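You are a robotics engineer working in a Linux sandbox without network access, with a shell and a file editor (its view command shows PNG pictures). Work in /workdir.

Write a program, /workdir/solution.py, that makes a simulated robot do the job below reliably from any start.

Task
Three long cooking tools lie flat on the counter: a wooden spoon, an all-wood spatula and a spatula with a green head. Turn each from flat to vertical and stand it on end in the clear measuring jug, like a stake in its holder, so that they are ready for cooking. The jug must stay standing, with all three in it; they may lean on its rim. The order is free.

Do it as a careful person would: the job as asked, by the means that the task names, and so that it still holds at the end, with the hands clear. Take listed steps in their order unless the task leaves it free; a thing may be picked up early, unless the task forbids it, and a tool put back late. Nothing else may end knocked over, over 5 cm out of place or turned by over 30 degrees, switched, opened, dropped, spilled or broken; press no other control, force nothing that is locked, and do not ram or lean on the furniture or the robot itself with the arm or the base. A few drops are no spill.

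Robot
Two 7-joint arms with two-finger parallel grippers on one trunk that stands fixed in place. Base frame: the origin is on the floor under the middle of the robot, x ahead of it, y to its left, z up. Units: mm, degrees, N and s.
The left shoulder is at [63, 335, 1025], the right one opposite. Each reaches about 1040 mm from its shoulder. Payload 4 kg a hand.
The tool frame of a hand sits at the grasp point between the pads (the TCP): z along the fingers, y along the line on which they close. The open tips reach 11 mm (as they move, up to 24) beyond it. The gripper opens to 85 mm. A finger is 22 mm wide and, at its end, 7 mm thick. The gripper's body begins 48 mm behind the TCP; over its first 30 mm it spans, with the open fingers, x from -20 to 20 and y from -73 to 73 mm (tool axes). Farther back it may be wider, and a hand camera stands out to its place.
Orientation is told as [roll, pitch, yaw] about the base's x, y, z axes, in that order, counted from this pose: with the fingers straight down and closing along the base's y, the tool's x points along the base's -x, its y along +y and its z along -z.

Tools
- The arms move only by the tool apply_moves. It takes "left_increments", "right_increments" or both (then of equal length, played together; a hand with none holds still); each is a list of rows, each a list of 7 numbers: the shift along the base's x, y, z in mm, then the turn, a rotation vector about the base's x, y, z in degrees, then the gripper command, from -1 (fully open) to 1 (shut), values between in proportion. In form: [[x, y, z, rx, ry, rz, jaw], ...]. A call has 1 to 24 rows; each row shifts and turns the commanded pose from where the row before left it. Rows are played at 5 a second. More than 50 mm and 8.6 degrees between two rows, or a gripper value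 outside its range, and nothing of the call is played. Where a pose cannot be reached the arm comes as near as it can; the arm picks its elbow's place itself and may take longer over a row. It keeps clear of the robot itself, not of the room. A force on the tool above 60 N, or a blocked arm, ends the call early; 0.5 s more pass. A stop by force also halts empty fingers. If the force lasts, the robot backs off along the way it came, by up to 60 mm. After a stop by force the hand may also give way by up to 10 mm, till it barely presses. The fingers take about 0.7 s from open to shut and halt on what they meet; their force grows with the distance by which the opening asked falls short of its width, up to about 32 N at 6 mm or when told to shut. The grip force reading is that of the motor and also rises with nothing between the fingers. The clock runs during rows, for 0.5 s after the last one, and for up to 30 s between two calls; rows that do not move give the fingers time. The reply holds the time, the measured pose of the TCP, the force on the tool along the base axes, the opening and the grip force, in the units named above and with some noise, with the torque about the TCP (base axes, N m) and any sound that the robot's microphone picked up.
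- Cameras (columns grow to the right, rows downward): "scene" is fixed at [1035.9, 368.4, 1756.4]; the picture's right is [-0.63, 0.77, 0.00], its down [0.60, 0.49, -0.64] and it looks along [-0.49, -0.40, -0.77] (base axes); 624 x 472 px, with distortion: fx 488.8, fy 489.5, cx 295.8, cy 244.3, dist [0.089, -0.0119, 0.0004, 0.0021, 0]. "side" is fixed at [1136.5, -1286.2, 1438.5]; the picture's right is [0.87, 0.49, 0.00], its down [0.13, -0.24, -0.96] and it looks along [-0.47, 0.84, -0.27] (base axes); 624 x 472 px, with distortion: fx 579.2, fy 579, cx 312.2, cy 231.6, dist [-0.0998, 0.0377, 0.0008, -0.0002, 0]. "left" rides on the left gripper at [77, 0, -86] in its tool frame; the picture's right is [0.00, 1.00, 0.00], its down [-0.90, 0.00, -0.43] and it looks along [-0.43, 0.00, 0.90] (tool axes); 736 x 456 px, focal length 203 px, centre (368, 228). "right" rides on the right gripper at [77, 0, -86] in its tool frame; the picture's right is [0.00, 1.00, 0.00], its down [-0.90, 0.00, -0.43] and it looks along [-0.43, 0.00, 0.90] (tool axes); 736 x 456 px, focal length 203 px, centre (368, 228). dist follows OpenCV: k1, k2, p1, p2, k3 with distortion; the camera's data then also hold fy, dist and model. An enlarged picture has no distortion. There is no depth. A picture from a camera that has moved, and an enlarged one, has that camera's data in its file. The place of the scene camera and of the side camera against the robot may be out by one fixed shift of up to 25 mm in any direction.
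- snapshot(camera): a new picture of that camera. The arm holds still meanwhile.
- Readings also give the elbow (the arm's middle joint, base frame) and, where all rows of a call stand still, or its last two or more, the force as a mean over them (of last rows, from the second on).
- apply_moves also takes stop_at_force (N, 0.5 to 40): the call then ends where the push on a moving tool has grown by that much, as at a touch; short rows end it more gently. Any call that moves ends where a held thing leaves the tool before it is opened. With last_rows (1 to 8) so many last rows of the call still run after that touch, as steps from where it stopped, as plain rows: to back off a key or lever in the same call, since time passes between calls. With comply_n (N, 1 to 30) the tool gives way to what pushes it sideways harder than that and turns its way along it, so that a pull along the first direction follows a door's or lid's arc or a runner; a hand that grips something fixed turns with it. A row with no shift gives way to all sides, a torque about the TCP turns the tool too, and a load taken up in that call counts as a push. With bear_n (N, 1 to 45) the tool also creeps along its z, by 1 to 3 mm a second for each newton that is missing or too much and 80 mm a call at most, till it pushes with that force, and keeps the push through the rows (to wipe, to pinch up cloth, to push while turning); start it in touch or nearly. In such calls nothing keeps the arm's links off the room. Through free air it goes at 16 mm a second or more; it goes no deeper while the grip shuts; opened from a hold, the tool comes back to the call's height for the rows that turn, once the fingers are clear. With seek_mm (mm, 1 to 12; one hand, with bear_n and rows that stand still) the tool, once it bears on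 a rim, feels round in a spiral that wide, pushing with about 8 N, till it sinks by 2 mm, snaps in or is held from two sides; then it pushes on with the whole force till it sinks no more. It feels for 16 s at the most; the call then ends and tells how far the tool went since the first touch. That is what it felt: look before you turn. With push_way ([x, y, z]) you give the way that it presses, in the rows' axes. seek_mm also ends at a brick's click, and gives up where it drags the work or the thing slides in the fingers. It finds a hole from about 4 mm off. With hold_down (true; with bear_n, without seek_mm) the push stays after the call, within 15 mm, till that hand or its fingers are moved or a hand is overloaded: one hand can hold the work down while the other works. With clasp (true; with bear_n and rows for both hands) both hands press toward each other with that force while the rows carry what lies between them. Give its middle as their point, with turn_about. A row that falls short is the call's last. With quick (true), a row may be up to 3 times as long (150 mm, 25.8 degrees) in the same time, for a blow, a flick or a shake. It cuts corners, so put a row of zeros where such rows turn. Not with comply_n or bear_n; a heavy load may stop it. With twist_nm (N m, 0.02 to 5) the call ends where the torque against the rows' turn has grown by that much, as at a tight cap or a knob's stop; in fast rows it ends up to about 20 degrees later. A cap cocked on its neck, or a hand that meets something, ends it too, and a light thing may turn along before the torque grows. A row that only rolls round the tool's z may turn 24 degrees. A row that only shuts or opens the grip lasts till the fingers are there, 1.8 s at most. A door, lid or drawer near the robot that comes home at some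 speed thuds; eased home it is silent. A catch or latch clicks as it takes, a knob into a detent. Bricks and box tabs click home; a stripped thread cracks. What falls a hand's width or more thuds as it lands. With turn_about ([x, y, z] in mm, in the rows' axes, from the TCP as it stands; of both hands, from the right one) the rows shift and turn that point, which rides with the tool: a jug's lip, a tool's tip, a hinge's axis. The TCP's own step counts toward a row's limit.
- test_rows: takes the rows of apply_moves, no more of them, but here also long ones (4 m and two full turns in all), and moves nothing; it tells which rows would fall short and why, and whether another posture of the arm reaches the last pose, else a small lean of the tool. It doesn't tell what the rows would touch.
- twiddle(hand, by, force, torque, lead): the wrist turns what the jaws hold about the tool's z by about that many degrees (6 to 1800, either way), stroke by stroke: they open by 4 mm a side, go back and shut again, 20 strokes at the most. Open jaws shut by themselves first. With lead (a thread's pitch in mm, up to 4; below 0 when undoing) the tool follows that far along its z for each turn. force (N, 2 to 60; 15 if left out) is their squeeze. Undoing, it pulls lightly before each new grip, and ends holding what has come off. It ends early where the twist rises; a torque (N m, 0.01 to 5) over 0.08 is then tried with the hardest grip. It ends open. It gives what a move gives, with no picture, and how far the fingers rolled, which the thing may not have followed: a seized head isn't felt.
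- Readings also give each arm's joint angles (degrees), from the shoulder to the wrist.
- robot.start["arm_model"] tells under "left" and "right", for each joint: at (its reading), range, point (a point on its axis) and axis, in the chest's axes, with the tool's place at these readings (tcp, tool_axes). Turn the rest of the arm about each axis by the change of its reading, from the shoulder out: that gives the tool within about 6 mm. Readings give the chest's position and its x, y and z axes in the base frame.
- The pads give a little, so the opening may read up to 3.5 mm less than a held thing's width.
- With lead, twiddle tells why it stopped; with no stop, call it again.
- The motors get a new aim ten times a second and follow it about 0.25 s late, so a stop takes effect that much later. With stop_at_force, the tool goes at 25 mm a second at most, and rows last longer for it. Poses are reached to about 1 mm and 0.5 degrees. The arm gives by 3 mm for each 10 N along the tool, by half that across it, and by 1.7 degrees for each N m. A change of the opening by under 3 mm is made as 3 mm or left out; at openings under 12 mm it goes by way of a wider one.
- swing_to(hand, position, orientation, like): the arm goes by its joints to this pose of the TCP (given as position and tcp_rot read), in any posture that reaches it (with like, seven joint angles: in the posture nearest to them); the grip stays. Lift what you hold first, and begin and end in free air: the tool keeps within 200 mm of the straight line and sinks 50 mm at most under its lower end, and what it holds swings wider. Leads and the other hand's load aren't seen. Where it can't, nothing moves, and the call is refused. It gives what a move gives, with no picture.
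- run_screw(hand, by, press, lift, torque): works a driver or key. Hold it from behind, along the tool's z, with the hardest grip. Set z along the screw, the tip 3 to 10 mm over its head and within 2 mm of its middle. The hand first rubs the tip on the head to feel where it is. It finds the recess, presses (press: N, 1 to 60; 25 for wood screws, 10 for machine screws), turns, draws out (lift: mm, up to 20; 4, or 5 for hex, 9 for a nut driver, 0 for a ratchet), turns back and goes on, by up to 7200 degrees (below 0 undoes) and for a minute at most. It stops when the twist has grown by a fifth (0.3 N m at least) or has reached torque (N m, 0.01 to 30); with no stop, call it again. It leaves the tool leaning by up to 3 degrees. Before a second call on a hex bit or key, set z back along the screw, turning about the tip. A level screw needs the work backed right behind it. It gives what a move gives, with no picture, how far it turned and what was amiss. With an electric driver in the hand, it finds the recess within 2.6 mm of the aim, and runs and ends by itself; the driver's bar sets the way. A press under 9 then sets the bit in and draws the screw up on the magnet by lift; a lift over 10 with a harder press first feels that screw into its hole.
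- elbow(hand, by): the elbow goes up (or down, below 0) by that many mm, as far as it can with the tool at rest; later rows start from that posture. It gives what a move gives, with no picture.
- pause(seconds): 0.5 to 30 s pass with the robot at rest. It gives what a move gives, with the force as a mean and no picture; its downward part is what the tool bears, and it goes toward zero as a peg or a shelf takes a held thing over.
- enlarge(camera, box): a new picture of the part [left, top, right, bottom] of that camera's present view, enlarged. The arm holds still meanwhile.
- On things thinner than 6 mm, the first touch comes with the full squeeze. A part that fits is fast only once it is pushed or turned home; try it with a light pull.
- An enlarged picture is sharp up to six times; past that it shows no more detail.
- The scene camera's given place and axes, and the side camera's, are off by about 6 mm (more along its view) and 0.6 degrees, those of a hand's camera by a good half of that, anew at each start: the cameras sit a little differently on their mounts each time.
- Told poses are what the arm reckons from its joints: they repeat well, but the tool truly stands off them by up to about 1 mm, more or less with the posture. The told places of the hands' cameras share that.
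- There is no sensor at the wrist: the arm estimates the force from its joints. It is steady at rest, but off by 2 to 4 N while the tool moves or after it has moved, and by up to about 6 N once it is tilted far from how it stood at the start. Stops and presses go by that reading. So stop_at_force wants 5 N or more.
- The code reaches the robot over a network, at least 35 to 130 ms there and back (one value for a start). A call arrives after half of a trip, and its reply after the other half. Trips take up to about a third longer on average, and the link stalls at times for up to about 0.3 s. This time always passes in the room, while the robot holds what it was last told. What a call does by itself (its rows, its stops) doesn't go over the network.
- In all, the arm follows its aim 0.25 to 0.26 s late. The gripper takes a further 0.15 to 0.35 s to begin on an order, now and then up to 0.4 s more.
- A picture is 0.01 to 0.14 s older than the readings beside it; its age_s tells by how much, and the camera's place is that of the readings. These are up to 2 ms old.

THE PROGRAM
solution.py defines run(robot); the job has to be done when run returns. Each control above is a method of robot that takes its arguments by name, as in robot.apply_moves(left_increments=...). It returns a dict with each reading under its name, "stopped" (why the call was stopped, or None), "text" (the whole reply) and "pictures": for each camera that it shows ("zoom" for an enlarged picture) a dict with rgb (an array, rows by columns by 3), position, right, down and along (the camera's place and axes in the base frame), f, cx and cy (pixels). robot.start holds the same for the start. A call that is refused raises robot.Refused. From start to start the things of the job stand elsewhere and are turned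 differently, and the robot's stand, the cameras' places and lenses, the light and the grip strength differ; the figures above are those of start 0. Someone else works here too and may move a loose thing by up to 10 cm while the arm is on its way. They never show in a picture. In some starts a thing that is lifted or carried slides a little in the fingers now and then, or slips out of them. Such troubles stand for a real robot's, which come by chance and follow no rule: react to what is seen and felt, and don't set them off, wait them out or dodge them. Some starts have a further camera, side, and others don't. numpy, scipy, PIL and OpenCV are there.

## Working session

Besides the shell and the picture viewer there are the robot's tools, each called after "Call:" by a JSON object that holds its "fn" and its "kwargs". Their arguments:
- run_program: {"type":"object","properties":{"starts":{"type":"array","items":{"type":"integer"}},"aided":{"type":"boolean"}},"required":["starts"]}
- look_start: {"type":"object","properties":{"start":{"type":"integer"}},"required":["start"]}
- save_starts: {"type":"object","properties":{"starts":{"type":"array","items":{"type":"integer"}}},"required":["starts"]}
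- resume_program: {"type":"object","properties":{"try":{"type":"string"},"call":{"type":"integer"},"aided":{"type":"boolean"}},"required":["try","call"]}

Start 0 reads:
time_s: 0.0
left_position: [357.3, 118.1, 1160.3]
left_tcp_rot: [0.0, 0.0, 0.0]
left_force: [0.0, 0.0, 0.0]
left_torque: [0.0, 0.0, 0.0]
left_gripper_width: 85.1
left_finger_force: 0.0
left_joint angles: [32.8, 7.2, -3.0, 77.8, 0.4, 95.0, 144.3]
left_elbow: [107.2, 306.1, 1442.0]
right_position: [312.3, -570.3, 1110.1]
right_tcp_rot: [0.0, 0.0, 0.0]
right_force: [0.0, 0.0, 0.0]
right_torque: [0.0, 0.0, 0.0]
right_gripper_width: 85.1
right_finger_force: 0.1
right_joint angles: [-40.0, 4.7, 4.3, 89.8, -0.4, 85.5, -135.7]
right_elbow: [83.1, -356.0, 1444.1]
chest position: [0.0, 0.1, 1024.8]
chest axes: [[1.0, 0.0, 0.0], [0.0, 1.0, 0.0], [0.0, 0.0, 1.0]]
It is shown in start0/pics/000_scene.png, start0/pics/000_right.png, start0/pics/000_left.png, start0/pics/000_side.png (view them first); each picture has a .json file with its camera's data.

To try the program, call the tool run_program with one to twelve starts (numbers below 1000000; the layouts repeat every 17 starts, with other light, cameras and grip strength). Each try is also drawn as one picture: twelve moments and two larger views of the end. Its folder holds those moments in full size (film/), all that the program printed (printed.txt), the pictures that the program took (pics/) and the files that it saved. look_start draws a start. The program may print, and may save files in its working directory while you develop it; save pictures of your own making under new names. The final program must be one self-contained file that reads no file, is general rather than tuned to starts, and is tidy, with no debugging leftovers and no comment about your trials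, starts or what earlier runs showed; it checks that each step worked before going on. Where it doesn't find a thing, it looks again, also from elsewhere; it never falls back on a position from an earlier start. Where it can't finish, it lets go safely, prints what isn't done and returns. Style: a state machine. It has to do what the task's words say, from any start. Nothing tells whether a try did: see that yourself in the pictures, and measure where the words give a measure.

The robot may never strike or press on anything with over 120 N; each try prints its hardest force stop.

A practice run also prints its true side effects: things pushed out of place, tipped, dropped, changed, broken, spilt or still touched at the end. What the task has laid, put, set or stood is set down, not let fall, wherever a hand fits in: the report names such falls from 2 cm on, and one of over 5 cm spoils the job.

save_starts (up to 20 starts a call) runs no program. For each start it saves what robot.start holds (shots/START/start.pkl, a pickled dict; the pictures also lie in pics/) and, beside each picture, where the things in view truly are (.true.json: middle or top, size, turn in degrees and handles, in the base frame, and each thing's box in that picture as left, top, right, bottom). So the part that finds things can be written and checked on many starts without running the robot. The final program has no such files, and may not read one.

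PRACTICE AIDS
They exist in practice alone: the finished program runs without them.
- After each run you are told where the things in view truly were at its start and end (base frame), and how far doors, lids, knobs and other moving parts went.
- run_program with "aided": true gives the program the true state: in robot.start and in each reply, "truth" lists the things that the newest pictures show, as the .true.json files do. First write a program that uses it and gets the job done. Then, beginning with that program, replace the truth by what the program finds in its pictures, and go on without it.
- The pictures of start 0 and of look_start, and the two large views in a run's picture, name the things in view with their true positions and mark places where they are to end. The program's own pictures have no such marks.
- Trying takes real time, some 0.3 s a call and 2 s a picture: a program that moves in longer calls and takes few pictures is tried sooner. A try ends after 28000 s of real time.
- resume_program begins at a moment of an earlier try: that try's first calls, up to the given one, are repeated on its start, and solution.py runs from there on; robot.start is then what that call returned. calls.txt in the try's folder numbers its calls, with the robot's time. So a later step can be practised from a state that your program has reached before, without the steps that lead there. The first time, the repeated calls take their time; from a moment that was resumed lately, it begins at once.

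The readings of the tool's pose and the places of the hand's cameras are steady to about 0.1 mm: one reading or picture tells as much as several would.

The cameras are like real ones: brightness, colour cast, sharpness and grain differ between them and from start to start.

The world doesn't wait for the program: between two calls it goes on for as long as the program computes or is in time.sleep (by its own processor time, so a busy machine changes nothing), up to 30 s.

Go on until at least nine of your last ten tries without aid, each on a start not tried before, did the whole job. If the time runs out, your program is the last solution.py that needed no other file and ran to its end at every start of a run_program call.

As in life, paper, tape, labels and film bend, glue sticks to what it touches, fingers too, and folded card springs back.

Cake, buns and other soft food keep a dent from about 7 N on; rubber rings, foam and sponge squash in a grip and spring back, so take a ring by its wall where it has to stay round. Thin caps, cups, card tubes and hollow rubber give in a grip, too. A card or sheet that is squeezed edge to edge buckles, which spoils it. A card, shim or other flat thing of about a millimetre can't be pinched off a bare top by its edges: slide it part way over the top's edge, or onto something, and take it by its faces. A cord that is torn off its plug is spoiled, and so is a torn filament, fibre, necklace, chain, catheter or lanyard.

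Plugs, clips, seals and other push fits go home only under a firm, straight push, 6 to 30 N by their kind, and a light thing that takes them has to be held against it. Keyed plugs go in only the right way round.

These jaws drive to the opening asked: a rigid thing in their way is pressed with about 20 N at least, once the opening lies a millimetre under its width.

```bash
cd /workdir; ls -laR . | head -60; cat start0/pics/*.json; nproc; free -g; python3 -c "import cv2, scipy, numpy; print(cv2.__version__, scipy.__version__, numpy.__version__)"; python3 --version; pip list 2>/dev/null
```

```text
.:
total 16
drwxr-xr-x  4 agent agent 4096 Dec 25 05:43 .
drwxr-xr-x 22 root  root  4096 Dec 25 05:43 ..
drwxr-xr-x  2 agent agent 4096 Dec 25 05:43 pics
drwxr-xr-x  3 agent agent 4096 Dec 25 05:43 start0

./pics:
total 8
drwxr-xr-x 2 agent agent 4096 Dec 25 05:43 .
drwxr-xr-x 4 agent agent 4096 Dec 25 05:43 ..

./start0:
total 12
drwxr-xr-x 3 agent agent 4096 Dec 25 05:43 .
drwxr-xr-x 4 agent agent 4096 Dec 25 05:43 ..
drwxr-xr-x 2 agent agent 4096 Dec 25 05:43 pics

./start0/pics:
total 1732
drwxr-xr-x 2 agent agent   4096 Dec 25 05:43 .
drwxr-xr-x 3 agent agent   4096 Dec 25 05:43 ..
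-rw-r--r-- 1 agent agent    192 Jan  1  1970 000_left.json
-rw-r--r-- 1 agent agent 422070 Jan  1  1970 000_left.png
-rw-r--r-- 1 agent agent    194 Jan  1  1970 000_right.json
-rw-r--r-- 1 agent agent 499561 Jan  1  1970 000_right.png
-rw-r--r-- 1 agent agent    273 Jan  1  1970 000_scene.json
-rw-r--r-- 1 agent agent 440145 Jan  1  1970 000_scene.png
-rw-r--r-- 1 agent agent    277 Jan  1  1970 000_side.json
-rw-r--r-- 1 agent agent 378454 Jan  1  1970 000_side.png
{"position": [279.9, 117.0, 1246.8], "right": [-0.0003, 1.0, 0.0003], "down": [0.9031, 0.0001, 0.4294], "along": [0.4295, 0.0004, -0.9031], "f": 203.0, "cx": 368.0, "cy": 228.0, "age_s": 0.03}{"position": [235.5, -570.0, 1196.0], "right": [-0.0008, 1.0, 0.0005], "down": [0.9029, 0.0005, 0.4298], "along": [0.4298, 0.0009, -0.9029], "f": 203.0, "cx": 368.0, "cy": 228.0, "age_s": 0.015}{"position": [1035.9, 368.4, 1756.4], "right": [-0.6346, 0.7729, 0.0], "down": [0.5959, 0.4892, -0.6369], "along": [-0.4922, -0.4041, -0.771], "f": 488.8, "cx": 295.8, "cy": 244.3, "fy": 489.5, "dist": [0.089, -0.0119, 0.0004, 0.0021, 0], "model": "radial", "age_s": 0.041}{"position": [1136.5, -1286.2, 1438.5], "right": [0.8742, 0.4855, 0.0], "down": [0.1321, -0.2379, -0.9622], "along": [-0.4672, 0.8412, -0.2722], "f": 579.2, "cx": 312.2, "cy": 231.6, "fy": 579.0, "dist": [-0.0998, 0.0377, 0.0008, -0.0002, 0], "model": "radial", "age_s": 0.025}2
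               total        used        free      shared  buff/cache   available
Mem:               3           0           3           0           0           3
Swap:              0           0           0
4.12.0 1.16.1 2.3.5
Python 3.13.15
```

View /workdir/start0/pics/000_scene.png

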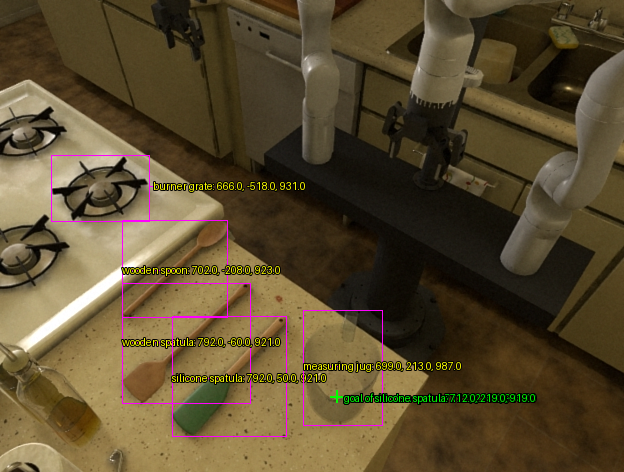

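View /workdir/start0/pics/000_right.png

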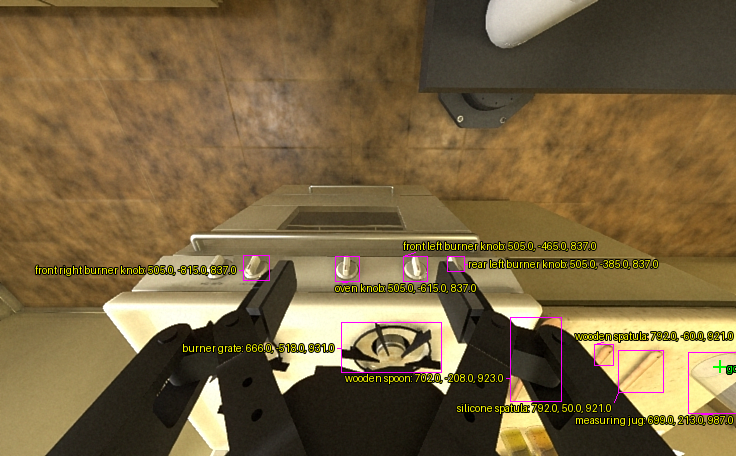

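View /workdir/start0/pics/000_left.png

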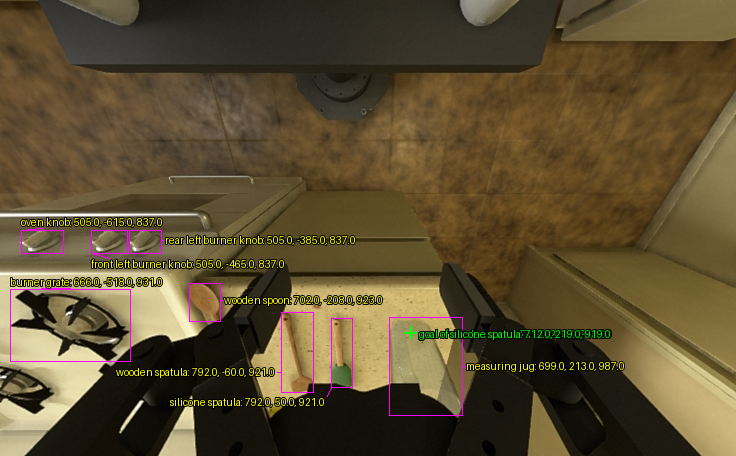

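View /workdir/start0/pics/000_side.png

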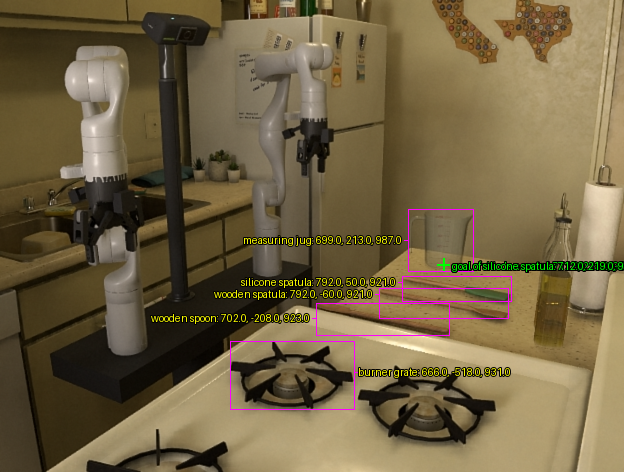

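Call:
{"fn": "save_starts", "kwargs": {"starts": [0,1,2,3,4,5,6,7,8,9,10,11,12,13,14,15,16]}}

```text
shots/0: start.pkl, pics/000_scene.true.json, pics/000_right.true.json, pics/000_left.true.json, pics/000_side.true.json
shots/1: start.pkl, pics/000_scene.true.json, pics/000_right.true.json, pics/000_left.true.json, pics/000_side.true.json
shots/2: start.pkl, pics/000_scene.true.json, pics/000_right.true.json, pics/000_left.true.json, pics/000_side.true.json
shots/3: start.pkl, pics/000_scene.true.json, pics/000_right.true.json, pics/000_left.true.json, pics/000_side.true.json
shots/4: start.pkl, pics/000_scene.true.json, pics/000_right.true.json, pics/000_left.true.json, pics/000_side.true.json
shots/5: start.pkl, pics/000_scene.true.json, pics/000_right.true.json, pics/000_left.true.json, pics/000_side.true.json
shots/6: start.pkl, pics/000_scene.true.json, pics/000_right.true.json, pics/000_left.true.json, pics/000_side.true.json
shots/7: start.pkl, pics/000_scene.true.json, pics/000_right.true.json, pics/000_left.true.json, pics/000_side.true.json
shots/8: start.pkl, pics/000_scene.true.json, pics/000_right.true.json, pics/000_left.true.json, pics/000_side.true.json
shots/9: start.pkl, pics/000_scene.true.json, pics/000_right.true.json, pics/000_left.true.json, pics/000_side.true.json
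shots/10: start.pkl, pics/000_scene.true.json, pics/000_right.true.json, pics/000_left.true.json, pics/000_side.true.json
shots/11: start.pkl, pics/000_scene.true.json, pics/000_right.true.json, pics/000_left.true.json, pics/000_side.true.json
shots/12: start.pkl, pics/000_scene.true.json, pics/000_right.true.json, pics/000_left.true.json, pics/000_side.true.json
shots/13: start.pkl, pics/000_scene.true.json, pics/000_right.true.json, pics/000_left.true.json, pics/000_side.true.json
shots/14: start.pkl, pics/000_scene.true.json, pics/000_right.true.json, pics/000_left.true.json, pics/000_side.true.json
shots/15: start.pkl, pics/000_scene.true.json, pics/000_right.true.json, pics/000_left.true.json, pics/000_side.true.json
shots/16: start.pkl, pics/000_scene.true.json, pics/000_right.true.json, pics/000_left.true.json, pics/000_side.true.json
```

```bash
cd /workdir; ls shots/0 shots/0/pics; cat shots/0/pics/000_scene.true.json; echo; python3 -c "
import pickle
s=pickle.load(open('shots/0/start.pkl','rb'))
for k,v in s.items():
    if k=='pictures':
        for c,p in v.items(): print(c,{a:(b if a!='rgb' else b.shape) for a,b in p.items()})
    else: print(k,':',v)
"
```

```text
shots/0:
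pics
start.pkl

shots/0/pics:
000_left.json
000_left.png
000_left.true.json
000_right.json
000_right.png
000_right.true.json
000_scene.json
000_scene.png
000_scene.true.json
000_side.json
000_side.png
000_side.true.json
{"time_s": 0.0, "things": [{"name": "wooden spoon", "centre": [702.0, -208.0, 923.0], "size": [299.0, 48.0, 16.0], "yaw": -176.0, "tilt": 0, "foot_top_z": [915.0, 931.0], "handles": [[761.0, -204.0, 921.0]], "box": [122, 220, 227, 317]}, {"name": "measuring jug", "top": [712.0, 219.0, 919.0], "size": [72.0, 72.0], "yaw": -155.0}, {"name": "wooden spatula", "centre": [792.0, -60.0, 921.0], "size": [297.0, 57.0, 11.0], "yaw": 0.0, "tilt": 0, "foot_top_z": [915.0, 926.0], "handles": [[731.0, -60.0, 921.0]], "box": [122, 283, 250, 403]}, {"name": "silicone spatula", "centre": [792.0, 50.0, 921.0], "size": [266.0, 54.0, 13.0], "yaw": 0.0, "tilt": 0, "foot_top_z": [915.0, 928.0], "handles": [[743.0, 50.0, 922.0]], "box": [172, 316, 286, 436]}, {"name": "oven knob", "centre": [505.0, -615.0, 837.0], "handles": [[496.0, -615.0, 840.0]], "moves": "turns", "axis": [-0.95, 0.0, 0.32], "pivot": [515.0, -615.0, 834.0], "now": 0.0, "shut_open": [0.0, 270.0]}, {"name": "front left burner knob", "centre": [505.0, -465.0, 837.0], "handles": [[496.0, -465.0, 840.0]], "moves": "turns", "axis": [-0.95, 0.0, 0.32], "pivot": [515.0, -465.0, 834.0], "now": 0.0, "shut_open": [0.0, 180.0]}, {"name": "rear left burner knob", "centre": [505.0, -385.0, 837.0], "handles": [[496.0, -385.0, 840.0]], "moves": "turns", "axis": [-0.95, 0.0, 0.32], "pivot": [515.0, -385.0, 834.0], "now": 0.0, "shut_open": [0.0, 180.0]}, {"name": "burner grate", "centre": [666.0, -518.0, 931.0], "size": [194.0, 218.0, 27.0], "yaw": -9.0, "tilt": 0, "foot_top_z": [918.0, 945.0], "box": [51, 155, 149, 221]},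 {"name": "measuring jug", "centre": [699.0, 213.0, 987.0], "size": [173.0, 120.0, 145.0], "yaw": -155.0, "tilt": 0, "foot_top_z": [915.0, 1060.0], "handles": [[626.0, 179.0, 995.0]], "box": [303, 310, 382, 425]}, {"name": "front right burner knob", "centre": [505.0, -815.0, 837.0], "handles": [[496.0, -815.0, 840.0]], "moves": "turns", "axis": [-0.95, 0.0, 0.32], "pivot": [515.0, -815.0, 834.0], "now": 0.0, "shut_open": [0.0, 180.0]}]}
stopped : None
text : time_s: 0.0
left_position: [357.3, 118.1, 1160.3]
left_tcp_rot: [0.0, 0.0, 0.0]
left_force: [0.0, 0.0, 0.0]
left_torque: [0.0, 0.0, 0.0]
left_gripper_width: 85.1
left_finger_force: 0.0
left_joint angles: [32.8, 7.2, -3.0, 77.8, 0.4, 95.0, 144.3]
left_elbow: [107.2, 306.1, 1442.0]
right_position: [312.3, -570.3, 1110.1]
right_tcp_rot: [0.0, 0.0, 0.0]
right_force: [0.0, 0.0, 0.0]
right_torque: [0.0, 0.0, 0.0]
right_gripper_width: 85.1
right_finger_force: 0.1
right_joint angles: [-40.0, 4.7, 4.3, 89.8, -0.4, 85.5, -135.7]
right_elbow: [83.1, -356.0, 1444.1]
chest position: [0.0, 0.1, 1024.8]
chest axes: [[1.0, 0.0, 0.0], [0.0, 1.0, 0.0], [0.0, 0.0, 1.0]]
time_s : 0.0
left_position : [357.3, 118.1, 1160.3]
left_tcp_rot : [0.0, 0.0, 0.0]
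left_force : [0.0, 0.0, 0.0]
left_torque : [0.0, 0.0, 0.0]
left_gripper_width : 85.1
left_finger_force : 0.0
left_joint angles : [32.8, 7.2, -3.0, 77.8, 0.4, 95.0, 144.3]
left_elbow : [107.2, 306.1, 1442.0]
right_position : [312.3, -570.3, 1110.1]
right_tcp_rot : [0.0, 0.0, 0.0]
right_force : [0.0, 0.0, 0.0]
right_torque : [0.0, 0.0, 0.0]
right_gripper_width : 85.1
right_finger_force : 0.1
right_joint angles : [-40.0, 4.7, 4.3, 89.8, -0.4, 85.5, -135.7]
right_elbow : [83.1, -356.0, 1444.1]
chest position : [0.0, 0.1, 1024.8]
chest axes : [[1.0, 0.0, 0.0], [0.0, 1.0, 0.0], [0.0, 0.0, 1.0]]
scene {'position': array([1035.9,  368.4, 1756.4]), 'right': array([-0.6346,  0.7729,  0.    ]), 'down': array([ 0.5959,  0.4892, -0.6369]), 'along': array([-0.4922, -0.4041, -0.771 ]), 'f': 488.8, 'cx': 295.8, 'cy': 244.3, 'fy': 489.5, 'dist': array([ 0.089 , -0.0119,  0.0004,  0.0021,  0.    ]), 'model': 'radial', 'age_s': 0.041, 'rgb': (472, 624, 3)}
right {'position': array([ 235.5, -570. , 1196. ]), 'right': array([-8.e-04,  1.e+00,  5.e-04]), 'down': array([9.029e-01, 5.000e-04, 4.298e-01]), 'along': array([ 4.298e-01,  9.000e-04, -9.029e-01]), 'f': 203.0, 'cx': 368.0, 'cy': 228.0, 'age_s': 0.015, 'rgb': (456, 736, 3)}
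left {'position': array([ 279.9,  117. , 1246.8]), 'right': array([-3.e-04,  1.e+00,  3.e-04]), 'down': array([9.031e-01, 1.000e-04, 4.294e-01]), 'along': array([ 4.295e-01,  4.000e-04, -9.031e-01]), 'f': 203.0, 'cx': 368.0, 'cy': 228.0, 'age_s': 0.03, 'rgb': (456, 736, 3)}
side {'position': array([ 1136.5, -1286.2,  1438.5]), 'right': array([0.8742, 0.4855, 0.    ]), 'down': array([ 0.1321, -0.2379, -0.9622]), 'along': array([-0.4672,  0.8412, -0.2722]), 'f': 579.2, 'cx': 312.2, 'cy': 231.6, 'fy': 579.0, 'dist': array([-0.0998,  0.0377,  0.0008, -0.0002,  0.    ]), 'model': 'radial', 'age_s': 0.025, 'rgb': (472, 624, 3)}
arm_model : {'left': {'at': [32.77, 7.19, -3.01, 77.78, 0.4, 95.03, 144.28], 'range': [[-175.0, 175.0], [-126.0, 126.0], [-175.0, 175.0], [2.0, 145.0], [-175.0, 175.0], [-117.0, 117.0], [-175.0, 175.0]], 'point': [[60.0, 330.0, -128.4], [62.9, 334.5, 0.0], [88.5, 325.6, 208.7], [106.9, 306.2, 417.5], [271.8, 179.8, 435.8], [357.4, 118.0, 445.1], [357.3, 117.9, 277.6]], 'axis': [[0.0, 0.0, -1.0], [0.5413, 0.8408, 0.0], [0.1053, -0.0678, 0.9921], [0.5843, 0.8115, -0.0066], [0.8087, -0.5816, 0.0877], [0.5838, 0.8119, 0.0003], [0.0003, 0.0002, -1.0]], 'slides': [False, False, False, False, False, False, False], 'tcp': [357.3, 118.0, 135.6], 'tool_axes': [[-1.0, -0.0001, -0.0003], [-0.0001, 1.0, 0.0002], [0.0003, 0.0002, -1.0]]}, 'right': {'at': [-40.01, 4.66, 4.28, 89.81, -0.37, 85.54, -135.66], 'range': [[-175.0, 175.0], [-126.0, 126.0], [-175.0, 175.0], [2.0, 145.0], [-175.0, 175.0], [-117.0, 117.0], [-175.0, 175.0]], 'point': [[60.0, -330.0, -128.4], [56.5, -334.1, 0.0], [65.5, -350.0, 209.7], [83.1, -356.4, 419.3], [236.3, -497.0, 403.1], [312.0, -570.6, 394.9], [312.1, -570.5, 227.4]], 'axis': [[0.0, 0.0, 1.0], [0.6429, 0.766, 0.0], [-0.0622, 0.0522, -0.9967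], [0.6981, 0.716, -0.0061], [-0.7135, 0.6963, 0.0777], [0.6985, 0.7157, 0.0004], [-0.0004, -0.0001, 1.0]], 'slides': [False, False, False, False, False, False, False], 'tcp': [312.2, -570.5, 85.4], 'tool_axes': [[-1.0, -0.0006, -0.0004], [-0.0006, 1.0, 0.0001], [0.0004, 0.0001, -1.0]]}}
```

```bash
cd /workdir; cat > summ.py <<'E'
import pickle,json,glob,sys,numpy as np
from PIL import Image
def truth(s):
    d={}
    for f in sorted(glob.glob(f'shots/{s}/pics/*.true.json')):
        for t in json.load(open(f))['things']:
            k=t['name']+('_top' if 'top' in t else '')
            d.setdefault(k,t)
    return d
if __name__=='__main__':
  for s in map(int,sys.argv[1:]):
    st=pickle.load(open(f'shots/{s}/start.pkl','rb'))
    d=truth(s)
    print('==',s,st['left_position'],st['right_position'],st['chest position'],list(st['pictures']),st['pictures']['scene']['position'],st['pictures']['scene']['f'])
    for k,t in d.items():
        if 'knob' in k and k!='oven knob': continue
        print('   ',k,t.get('centre',t.get('top')),t.get('size'),t.get('yaw'),t.get('foot_top_z'),t.get('handles'))
E
python3 summ.py $(seq 0 16)
python3 -c "
from PIL import Image
for g,(a,b) in enumerate([(0,6),(6,12),(12,17)]):
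    im=Image.new('RGB',(624*3,472*2))
    for i,s in enumerate(range(a,b)):
        im.paste(Image.open(f'shots/{s}/pics/000_scene.png'),(624*(i%3),472*(i//3)))
    im.save(f'pics/sheet{g}.png')
"
```

```text
== 0 [357.3, 118.1, 1160.3] [312.3, -570.3, 1110.1] [0.0, 0.1, 1024.8] ['scene', 'right', 'left', 'side'] [1035.9  368.4 1756.4] 488.8
    wooden spoon [702.0, -208.0, 923.0] [299.0, 48.0, 16.0] -176.0 [915.0, 931.0] [[761.0, -204.0, 921.0]]
    measuring jug_top [712.0, 219.0, 919.0] [72.0, 72.0] -155.0 None None
    wooden spatula [792.0, -60.0, 921.0] [297.0, 57.0, 11.0] 0.0 [915.0, 926.0] [[731.0, -60.0, 921.0]]
    silicone spatula [792.0, 50.0, 921.0] [266.0, 54.0, 13.0] 0.0 [915.0, 928.0] [[743.0, 50.0, 922.0]]
    oven knob [505.0, -615.0, 837.0] None None None [[496.0, -615.0, 840.0]]
    burner grate [666.0, -518.0, 931.0] [194.0, 218.0, 27.0] -9.0 [918.0, 945.0] None
    measuring jug [699.0, 213.0, 987.0] [173.0, 120.0, 145.0] -155.0 [915.0, 1060.0] [[626.0, 179.0, 995.0]]
== 1 [427.6, 168.5, 1110.9] [324.2, -190.3, 1219.5] [-0.2, -0.1, 1024.9] ['scene', 'right', 'left', 'side'] [ 877.9  669.3 1821.7] 642.3
    wooden spoon [628.0, -252.0, 923.0] [299.0, 48.0, 16.0] 10.0 [915.0, 931.0] [[569.0, -261.0, 921.0]]
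    measuring jug_top [615.0, 143.0, 919.0] [72.0, 72.0] 21.0 None None
    wooden spatula [612.0, -111.0, 921.0] [297.0, 57.0, 11.0] 170.0 [915.0, 926.0] [[672.0, -122.0, 921.0]]
    silicone spatula [587.0, 0.0, 921.0] [266.0, 54.0, 13.0] 0.0 [915.0, 928.0] [[538.0, 0.0, 922.0]]
    measuring jug [629.0, 148.0, 987.0] [173.0, 120.0, 145.0] 21.0 [915.0, 1060.0] [[704.0, 176.0, 995.0]]
== 2 [426.4, 174.5, 1110.2] [315.7, -569.2, 1202.0] [0.0, -0.1, 1024.7] ['scene', 'right', 'left', 'side'] [1111.9  668.1 1914. ] 589.8
    wooden spoon [710.0, -200.0, 923.0] [299.0, 48.0, 16.0] 0.0 [915.0, 931.0] [[651.0, -200.0, 921.0]]
    measuring jug_top [820.0, 160.0, 919.0] [72.0, 72.0] 0.0 None None
    wooden spatula [690.0, -116.0, 921.0] [297.0, 57.0, 11.0] 176.0 [915.0, 926.0] [[751.0, -120.0, 921.0]]
    silicone spatula [663.0, 127.0, 921.0] [266.0, 54.0, 13.0] 76.0 [915.0, 928.0] [[651.0, 80.0, 922.0]]
    oven knob [455.0, -615.0, 837.0] None None None [[446.0, -615.0, 840.0]]
    burner grate [616.0, -518.0, 931.0] [194.0, 218.0, 27.0] -9.0 [918.0, 945.0] None
    measuring jug [835.0, 160.0, 987.0] [173.0, 120.0, 145.0] 0.0 [915.0, 1060.0] [[915.0, 160.0, 995.0]]
== 3 [322.6, 193.9, 1192.1] [329.3, -553.0, 1146.6] [-0.2, 0.0, 1024.8] ['scene', 'right', 'left', 'side'] [1106.3  430.3 1591.7] 556.2
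    wooden spoon [660.0, -161.0, 923.0] [299.0, 48.0, 16.0] 0.0 [915.0, 931.0] [[601.0, -161.0, 921.0]]
    measuring jug_top [640.0, 281.0, 919.0] [72.0, 72.0] 99.0 None None
    wooden spatula [580.0, -44.0, 921.0] [297.0, 57.0, 11.0] 167.0 [915.0, 927.0] [[640.0, -58.0, 921.0]]
    silicone spatula [604.0, 74.0, 921.0] [266.0, 54.0, 13.0] 8.0 [915.0, 928.0] [[555.0, 67.0, 922.0]]
    oven knob [405.0, -565.0, 837.0] None None None [[396.0, -565.0, 840.0]]
    burner grate [566.0, -468.0, 931.0] [194.0, 218.0, 27.0] -9.0 [918.0, 945.0] None
    measuring jug [638.0, 295.0, 987.0] [173.0, 120.0, 145.0] 99.0 [915.0, 1060.0] [[626.0, 375.0, 995.0]]
== 4 [340.6, 160.4, 1193.5] [336.1, -167.9, 1205.4] [-0.2, -0.0, 1024.9] ['scene', 'right', 'left', 'side'] [1126.4  306.4 1701.4] 502.3
    wooden spoon [825.0, -139.0, 923.0] [299.0, 48.0, 16.0] -3.0 [915.0, 931.0] [[766.0, -136.0, 921.0]]
    measuring jug_top [786.0, 214.0, 919.0] [72.0, 72.0] -4.0 None None
    wooden spatula [804.0, -60.0, 921.0] [297.0, 57.0, 11.0] 0.0 [915.0, 926.0] [[743.0, -60.0, 921.0]]
    silicone spatula [725.0, 88.0, 921.0] [266.0, 54.0, 13.0] 2.0 [915.0, 928.0] [[676.0, 87.0, 922.0]]
== 5 [402.8, 221.7, 1138.7] [436.0, -145.8, 1110.3] [-0.0, -0.1, 1024.8] ['scene', 'right', 'left', 'side'] [1034.2  -92.1 1693.7] 548.4
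    wooden spoon [692.0, -170.0, 923.0] [299.0, 48.0, 16.0] 0.0 [915.0, 931.0] [[633.0, -170.0, 921.0]]
    measuring jug_top [640.0, 233.0, 919.0] [72.0, 72.0] 30.0 None None
    wooden spatula [692.0, -60.0, 921.0] [297.0, 57.0, 11.0] 0.0 [915.0, 926.0] [[631.0, -60.0, 921.0]]
    silicone spatula [709.0, 27.0, 921.0] [266.0, 54.0, 13.0] 4.0 [915.0, 928.0] [[660.0, 23.0, 922.0]]
    measuring jug [653.0, 240.0, 987.0] [173.0, 120.0, 145.0] 30.0 [915.0, 1060.0] [[722.0, 281.0, 995.0]]
== 6 [331.1, 177.2, 1180.0] [347.9, -144.0, 1172.0] [0.1, 0.0, 1024.8] ['scene', 'right', 'left', 'side'] [ 690.9  542.  1628.9] 557.9
    wooden spoon [761.0, -197.0, 923.0] [299.0, 48.0, 16.0] 168.0 [915.0, 931.0] [[819.0, -210.0, 921.0]]
    measuring jug_top [665.0, 189.0, 919.0] [72.0, 72.0] 32.0 None None
    wooden spatula [716.0, -60.0, 921.0] [297.0, 57.0, 11.0] 0.0 [915.0, 926.0] [[655.0, -60.0, 921.0]]
    silicone spatula [735.0, 41.0, 921.0] [266.0, 54.0, 13.0] -4.0 [915.0, 928.0] [[686.0, 45.0, 922.0]]
    measuring jug [677.0, 197.0, 987.0] [173.0, 120.0, 145.0] 32.0 [915.0, 1060.0] [[745.0, 240.0, 995.0]]
== 7 [351.1, 135.2, 1206.1] [394.4, -236.6, 1173.5] [0.1, 0.0, 1024.7] ['scene', 'right', 'left', 'side'] [1025.8 -133.  1643.6] 515.7
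    wooden spoon [636.0, -220.0, 923.0] [299.0, 48.0, 16.0] 0.0 [915.0, 931.0] [[577.0, -220.0, 921.0]]
    measuring jug_top [617.0, 126.0, 919.0] [72.0, 72.0] 76.0 None None
    wooden spatula [636.0, -110.0, 921.0] [297.0, 57.0, 11.0] 0.0 [915.0, 926.0] [[575.0, -110.0, 921.0]]
    silicone spatula [636.0, 0.0, 921.0] [266.0, 54.0, 13.0] 0.0 [915.0, 928.0] [[587.0, 0.0, 922.0]]
    measuring jug [620.0, 140.0, 987.0] [173.0, 120.0, 145.0] 76.0 [915.0, 1060.0] [[639.0, 218.0, 995.0]]
== 8 [424.4, 177.2, 1109.6] [321.6, -560.2, 1110.1] [-0.2, 0.1, 1024.8] ['scene', 'right', 'left', 'side'] [ 868.9  821.5 1907. ] 632.9
    wooden spoon [685.0, -170.0, 923.0] [299.0, 48.0, 16.0] 0.0 [915.0, 931.0] [[626.0, -170.0, 921.0]]
    measuring jug_top [795.0, 190.0, 919.0] [72.0, 72.0] 0.0 None None
    wooden spatula [685.0, -60.0, 921.0] [297.0, 57.0, 11.0] 0.0 [915.0, 926.0] [[624.0, -60.0, 921.0]]
    silicone spatula [658.0, 190.0, 921.0] [266.0, 54.0, 13.0] -98.0 [915.0, 928.0] [[665.0, 238.0, 922.0]]
    oven knob [455.0, -615.0, 837.0] None None None [[446.0, -615.0, 840.0]]
    burner grate [616.0, -518.0, 931.0] [194.0, 218.0, 27.0] -9.0 [918.0, 945.0] None
    measuring jug [810.0, 190.0, 987.0] [173.0, 120.0, 145.0] 0.0 [915.0, 1060.0] [[890.0, 190.0, 995.0]]
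== 9 [414.3, 199.7, 1131.5] [348.5, -142.2, 1183.8] [-0.1, -0.1, 1024.9] ['scene', 'right', 'left', 'side'] [ 420.6  693.9 1574.5] 642.3
    wooden spoon [753.0, -120.0, 923.0] [299.0, 48.0, 16.0] 0.0 [915.0, 931.0] [[694.0, -120.0, 921.0]]
    measuring jug_top [741.0, 289.0, 919.0] [72.0, 72.0] 51.0 None None
    wooden spatula [714.0, -27.0, 921.0] [297.0, 57.0, 11.0] 175.0 [915.0, 926.0] [[775.0, -33.0, 921.0]]
    silicone spatula [753.0, 100.0, 921.0] [266.0, 54.0, 13.0] 0.0 [915.0, 928.0] [[704.0, 100.0, 922.0]]
    measuring jug [750.0, 300.0, 987.0] [173.0, 120.0, 145.0] 51.0 [915.0, 1060.0] [[800.0, 363.0, 995.0]]
== 10 [357.3, 120.5, 1198.6] [337.4, -166.3, 1191.9] [-0.1, -0.0, 1024.8] ['scene', 'right', 'left', 'side'] [1038.4  287.2 1599.4] 494.2
    wooden spoon [701.0, -174.0, 923.0] [299.0, 48.0, 16.0] -12.0 [915.0, 931.0] [[643.0, -161.0, 921.0]]
    measuring jug_top [744.0, 156.0, 919.0] [72.0, 72.0] -179.0 None None
    wooden spatula [717.0, -60.0, 921.0] [297.0, 57.0, 11.0] 0.0 [915.0, 926.0] [[656.0, -60.0, 921.0]]
    silicone spatula [717.0, 50.0, 921.0] [266.0, 54.0, 13.0] 0.0 [915.0, 928.0] [[668.0, 50.0, 922.0]]
    measuring jug [729.0, 156.0, 987.0] [173.0, 120.0, 145.0] -179.0 [915.0, 1060.0] [[649.0, 155.0, 995.0]]
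== 11 [343.3, 156.1, 1190.6] [329.6, -181.8, 1201.6] [0.3, 0.0, 1025.0] ['scene', 'right', 'left', 'side'] [1239.1  753.7 1709.6] 642.3
    wooden spoon [760.0, -205.0, 923.0] [299.0, 48.0, 16.0] 0.0 [915.0, 931.0] [[701.0, -205.0, 921.0]]
    measuring jug_top [870.0, 155.0, 919.0] [72.0, 72.0] 0.0 None None
    wooden spatula [760.0, -95.0, 921.0] [297.0, 57.0, 11.0] 0.0 [915.0, 926.0] [[699.0, -95.0, 921.0]]
    silicone spatula [690.0, 120.0, 921.0] [266.0, 54.0, 13.0] -83.0 [915.0, 928.0] [[684.0, 169.0, 922.0]]
== 12 [330.0, 180.8, 1192.1] [315.6, -566.9, 1110.2] [-0.1, 0.1, 1024.8] ['scene', 'right', 'left', 'side'] [1075.3  362.2 1612. ] 610.0
    wooden spoon [672.0, -149.0, 923.0] [299.0, 48.0, 16.0] -176.0 [915.0, 931.0] [[731.0, -145.0, 921.0]]
    measuring jug_top [607.0, 198.0, 919.0] [72.0, 72.0] 113.0 None None
    wooden spatula [633.0, -60.0, 921.0] [297.0, 57.0, 11.0] 0.0 [915.0, 926.0] [[572.0, -60.0, 921.0]]
    silicone spatula [633.0, 50.0, 921.0] [266.0, 54.0, 13.0] 0.0 [915.0, 928.0] [[584.0, 50.0, 922.0]]
    oven knob [455.0, -615.0, 837.0] None None None [[446.0, -615.0, 840.0]]
    measuring jug [601.0, 211.0, 987.0] [173.0, 120.0, 145.0] 113.0 [915.0, 1060.0] [[570.0, 286.0, 995.0]]
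    burner grate [616.0, -518.0, 931.0] [194.0, 218.0, 27.0] -9.0 [918.0, 945.0] None
== 13 [343.0, 154.4, 1213.6] [309.9, -575.7, 1201.9] [0.0, 0.3, 1024.7] ['scene', 'right', 'left', 'side'] [1075.4  421.5 2144.5] 538.0
    wooden spoon [789.0, -208.0, 923.0] [299.0, 48.0, 16.0] -3.0 [915.0, 931.0] [[730.0, -204.0, 921.0]]
    measuring jug_top [795.0, 196.0, 919.0] [72.0, 72.0] 177.0 None None
    wooden spatula [760.0, -91.0, 921.0] [297.0, 57.0, 11.0] 0.0 [915.0, 926.0] [[699.0, -91.0, 921.0]]
    silicone spatula [738.0, 34.0, 921.0] [266.0, 54.0, 13.0] 176.0 [915.0, 928.0] [[787.0, 31.0, 922.0]]
    oven knob [505.0, -615.0, 837.0] None None None [[496.0, -615.0, 840.0]]
== 14 [425.7, 174.2, 1109.9] [313.6, -208.2, 1224.5] [-0.2, 0.1, 1024.7] ['scene', 'right', 'left', 'side'] [ 954.6  418.  1625.6] 510.9
    wooden spoon [746.0, -252.0, 923.0] [299.0, 48.0, 16.0] -2.0 [915.0, 931.0] [[687.0, -250.0, 921.0]]
    measuring jug_top [817.0, 44.0, 919.0] [72.0, 72.0] 96.0 None None
    wooden spatula [710.0, -156.0, 921.0] [297.0, 57.0, 11.0] 0.0 [915.0, 926.0] [[649.0, -156.0, 921.0]]
    silicone spatula [616.0, 80.0, 921.0] [266.0, 54.0, 13.0] 42.0 [915.0, 928.0] [[580.0, 47.0, 922.0]]
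    measuring jug [815.0, 59.0, 987.0] [173.0, 120.0, 145.0] 96.0 [915.0, 1060.0] [[807.0, 138.0, 995.0]]
== 15 [346.3, 146.2, 1159.4] [323.4, -191.8, 1226.5] [-0.0, -0.1, 1024.8] ['scene', 'right', 'left', 'side'] [ 958.7  190.3 1701. ] 463.1
    wooden spoon [644.0, -260.0, 923.0] [299.0, 48.0, 16.0] -173.0 [915.0, 931.0] [[703.0, -253.0, 921.0]]
    measuring jug_top [721.0, 149.0, 919.0] [72.0, 72.0] -4.0 None None
    wooden spatula [673.0, -136.0, 921.0] [297.0, 57.0, 11.0] -179.0 [915.0, 926.0] [[734.0, -135.0, 921.0]]
    silicone spatula [642.0, 1.0, 921.0] [266.0, 54.0, 13.0] -161.0 [915.0, 928.0] [[688.0, 17.0, 922.0]]
    measuring jug [736.0, 148.0, 987.0] [173.0, 120.0, 145.0] -4.0 [915.0, 1060.0] [[816.0, 142.0, 995.0]]
== 16 [363.3, 96.7, 1192.3] [298.6, -584.2, 1138.6] [-0.2, 0.1, 1024.7] ['scene', 'right', 'left', 'side'] [ 690.   375.7 1820.9] 424.7
    wooden spoon [703.0, -228.0, 923.0] [299.0, 48.0, 16.0] 9.0 [915.0, 931.0] [[644.0, -237.0, 921.0]]
    measuring jug_top [769.0, 98.0, 919.0] [72.0, 72.0] 107.0 None None
    wooden spatula [652.0, -106.0, 921.0] [297.0, 57.0, 11.0] -176.0 [915.0, 926.0] [[713.0, -101.0, 921.0]]
    silicone spatula [576.0, 114.0, 921.0] [266.0, 54.0, 13.0] -69.0 [915.0, 928.0] [[559.0, 160.0, 922.0]]
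    oven knob [455.0, -665.0, 837.0] None None None [[446.0, -665.0, 840.0]]
    burner grate [616.0, -568.0, 931.0] [194.0, 218.0, 27.0] -9.0 [918.0, 945.0] None
```

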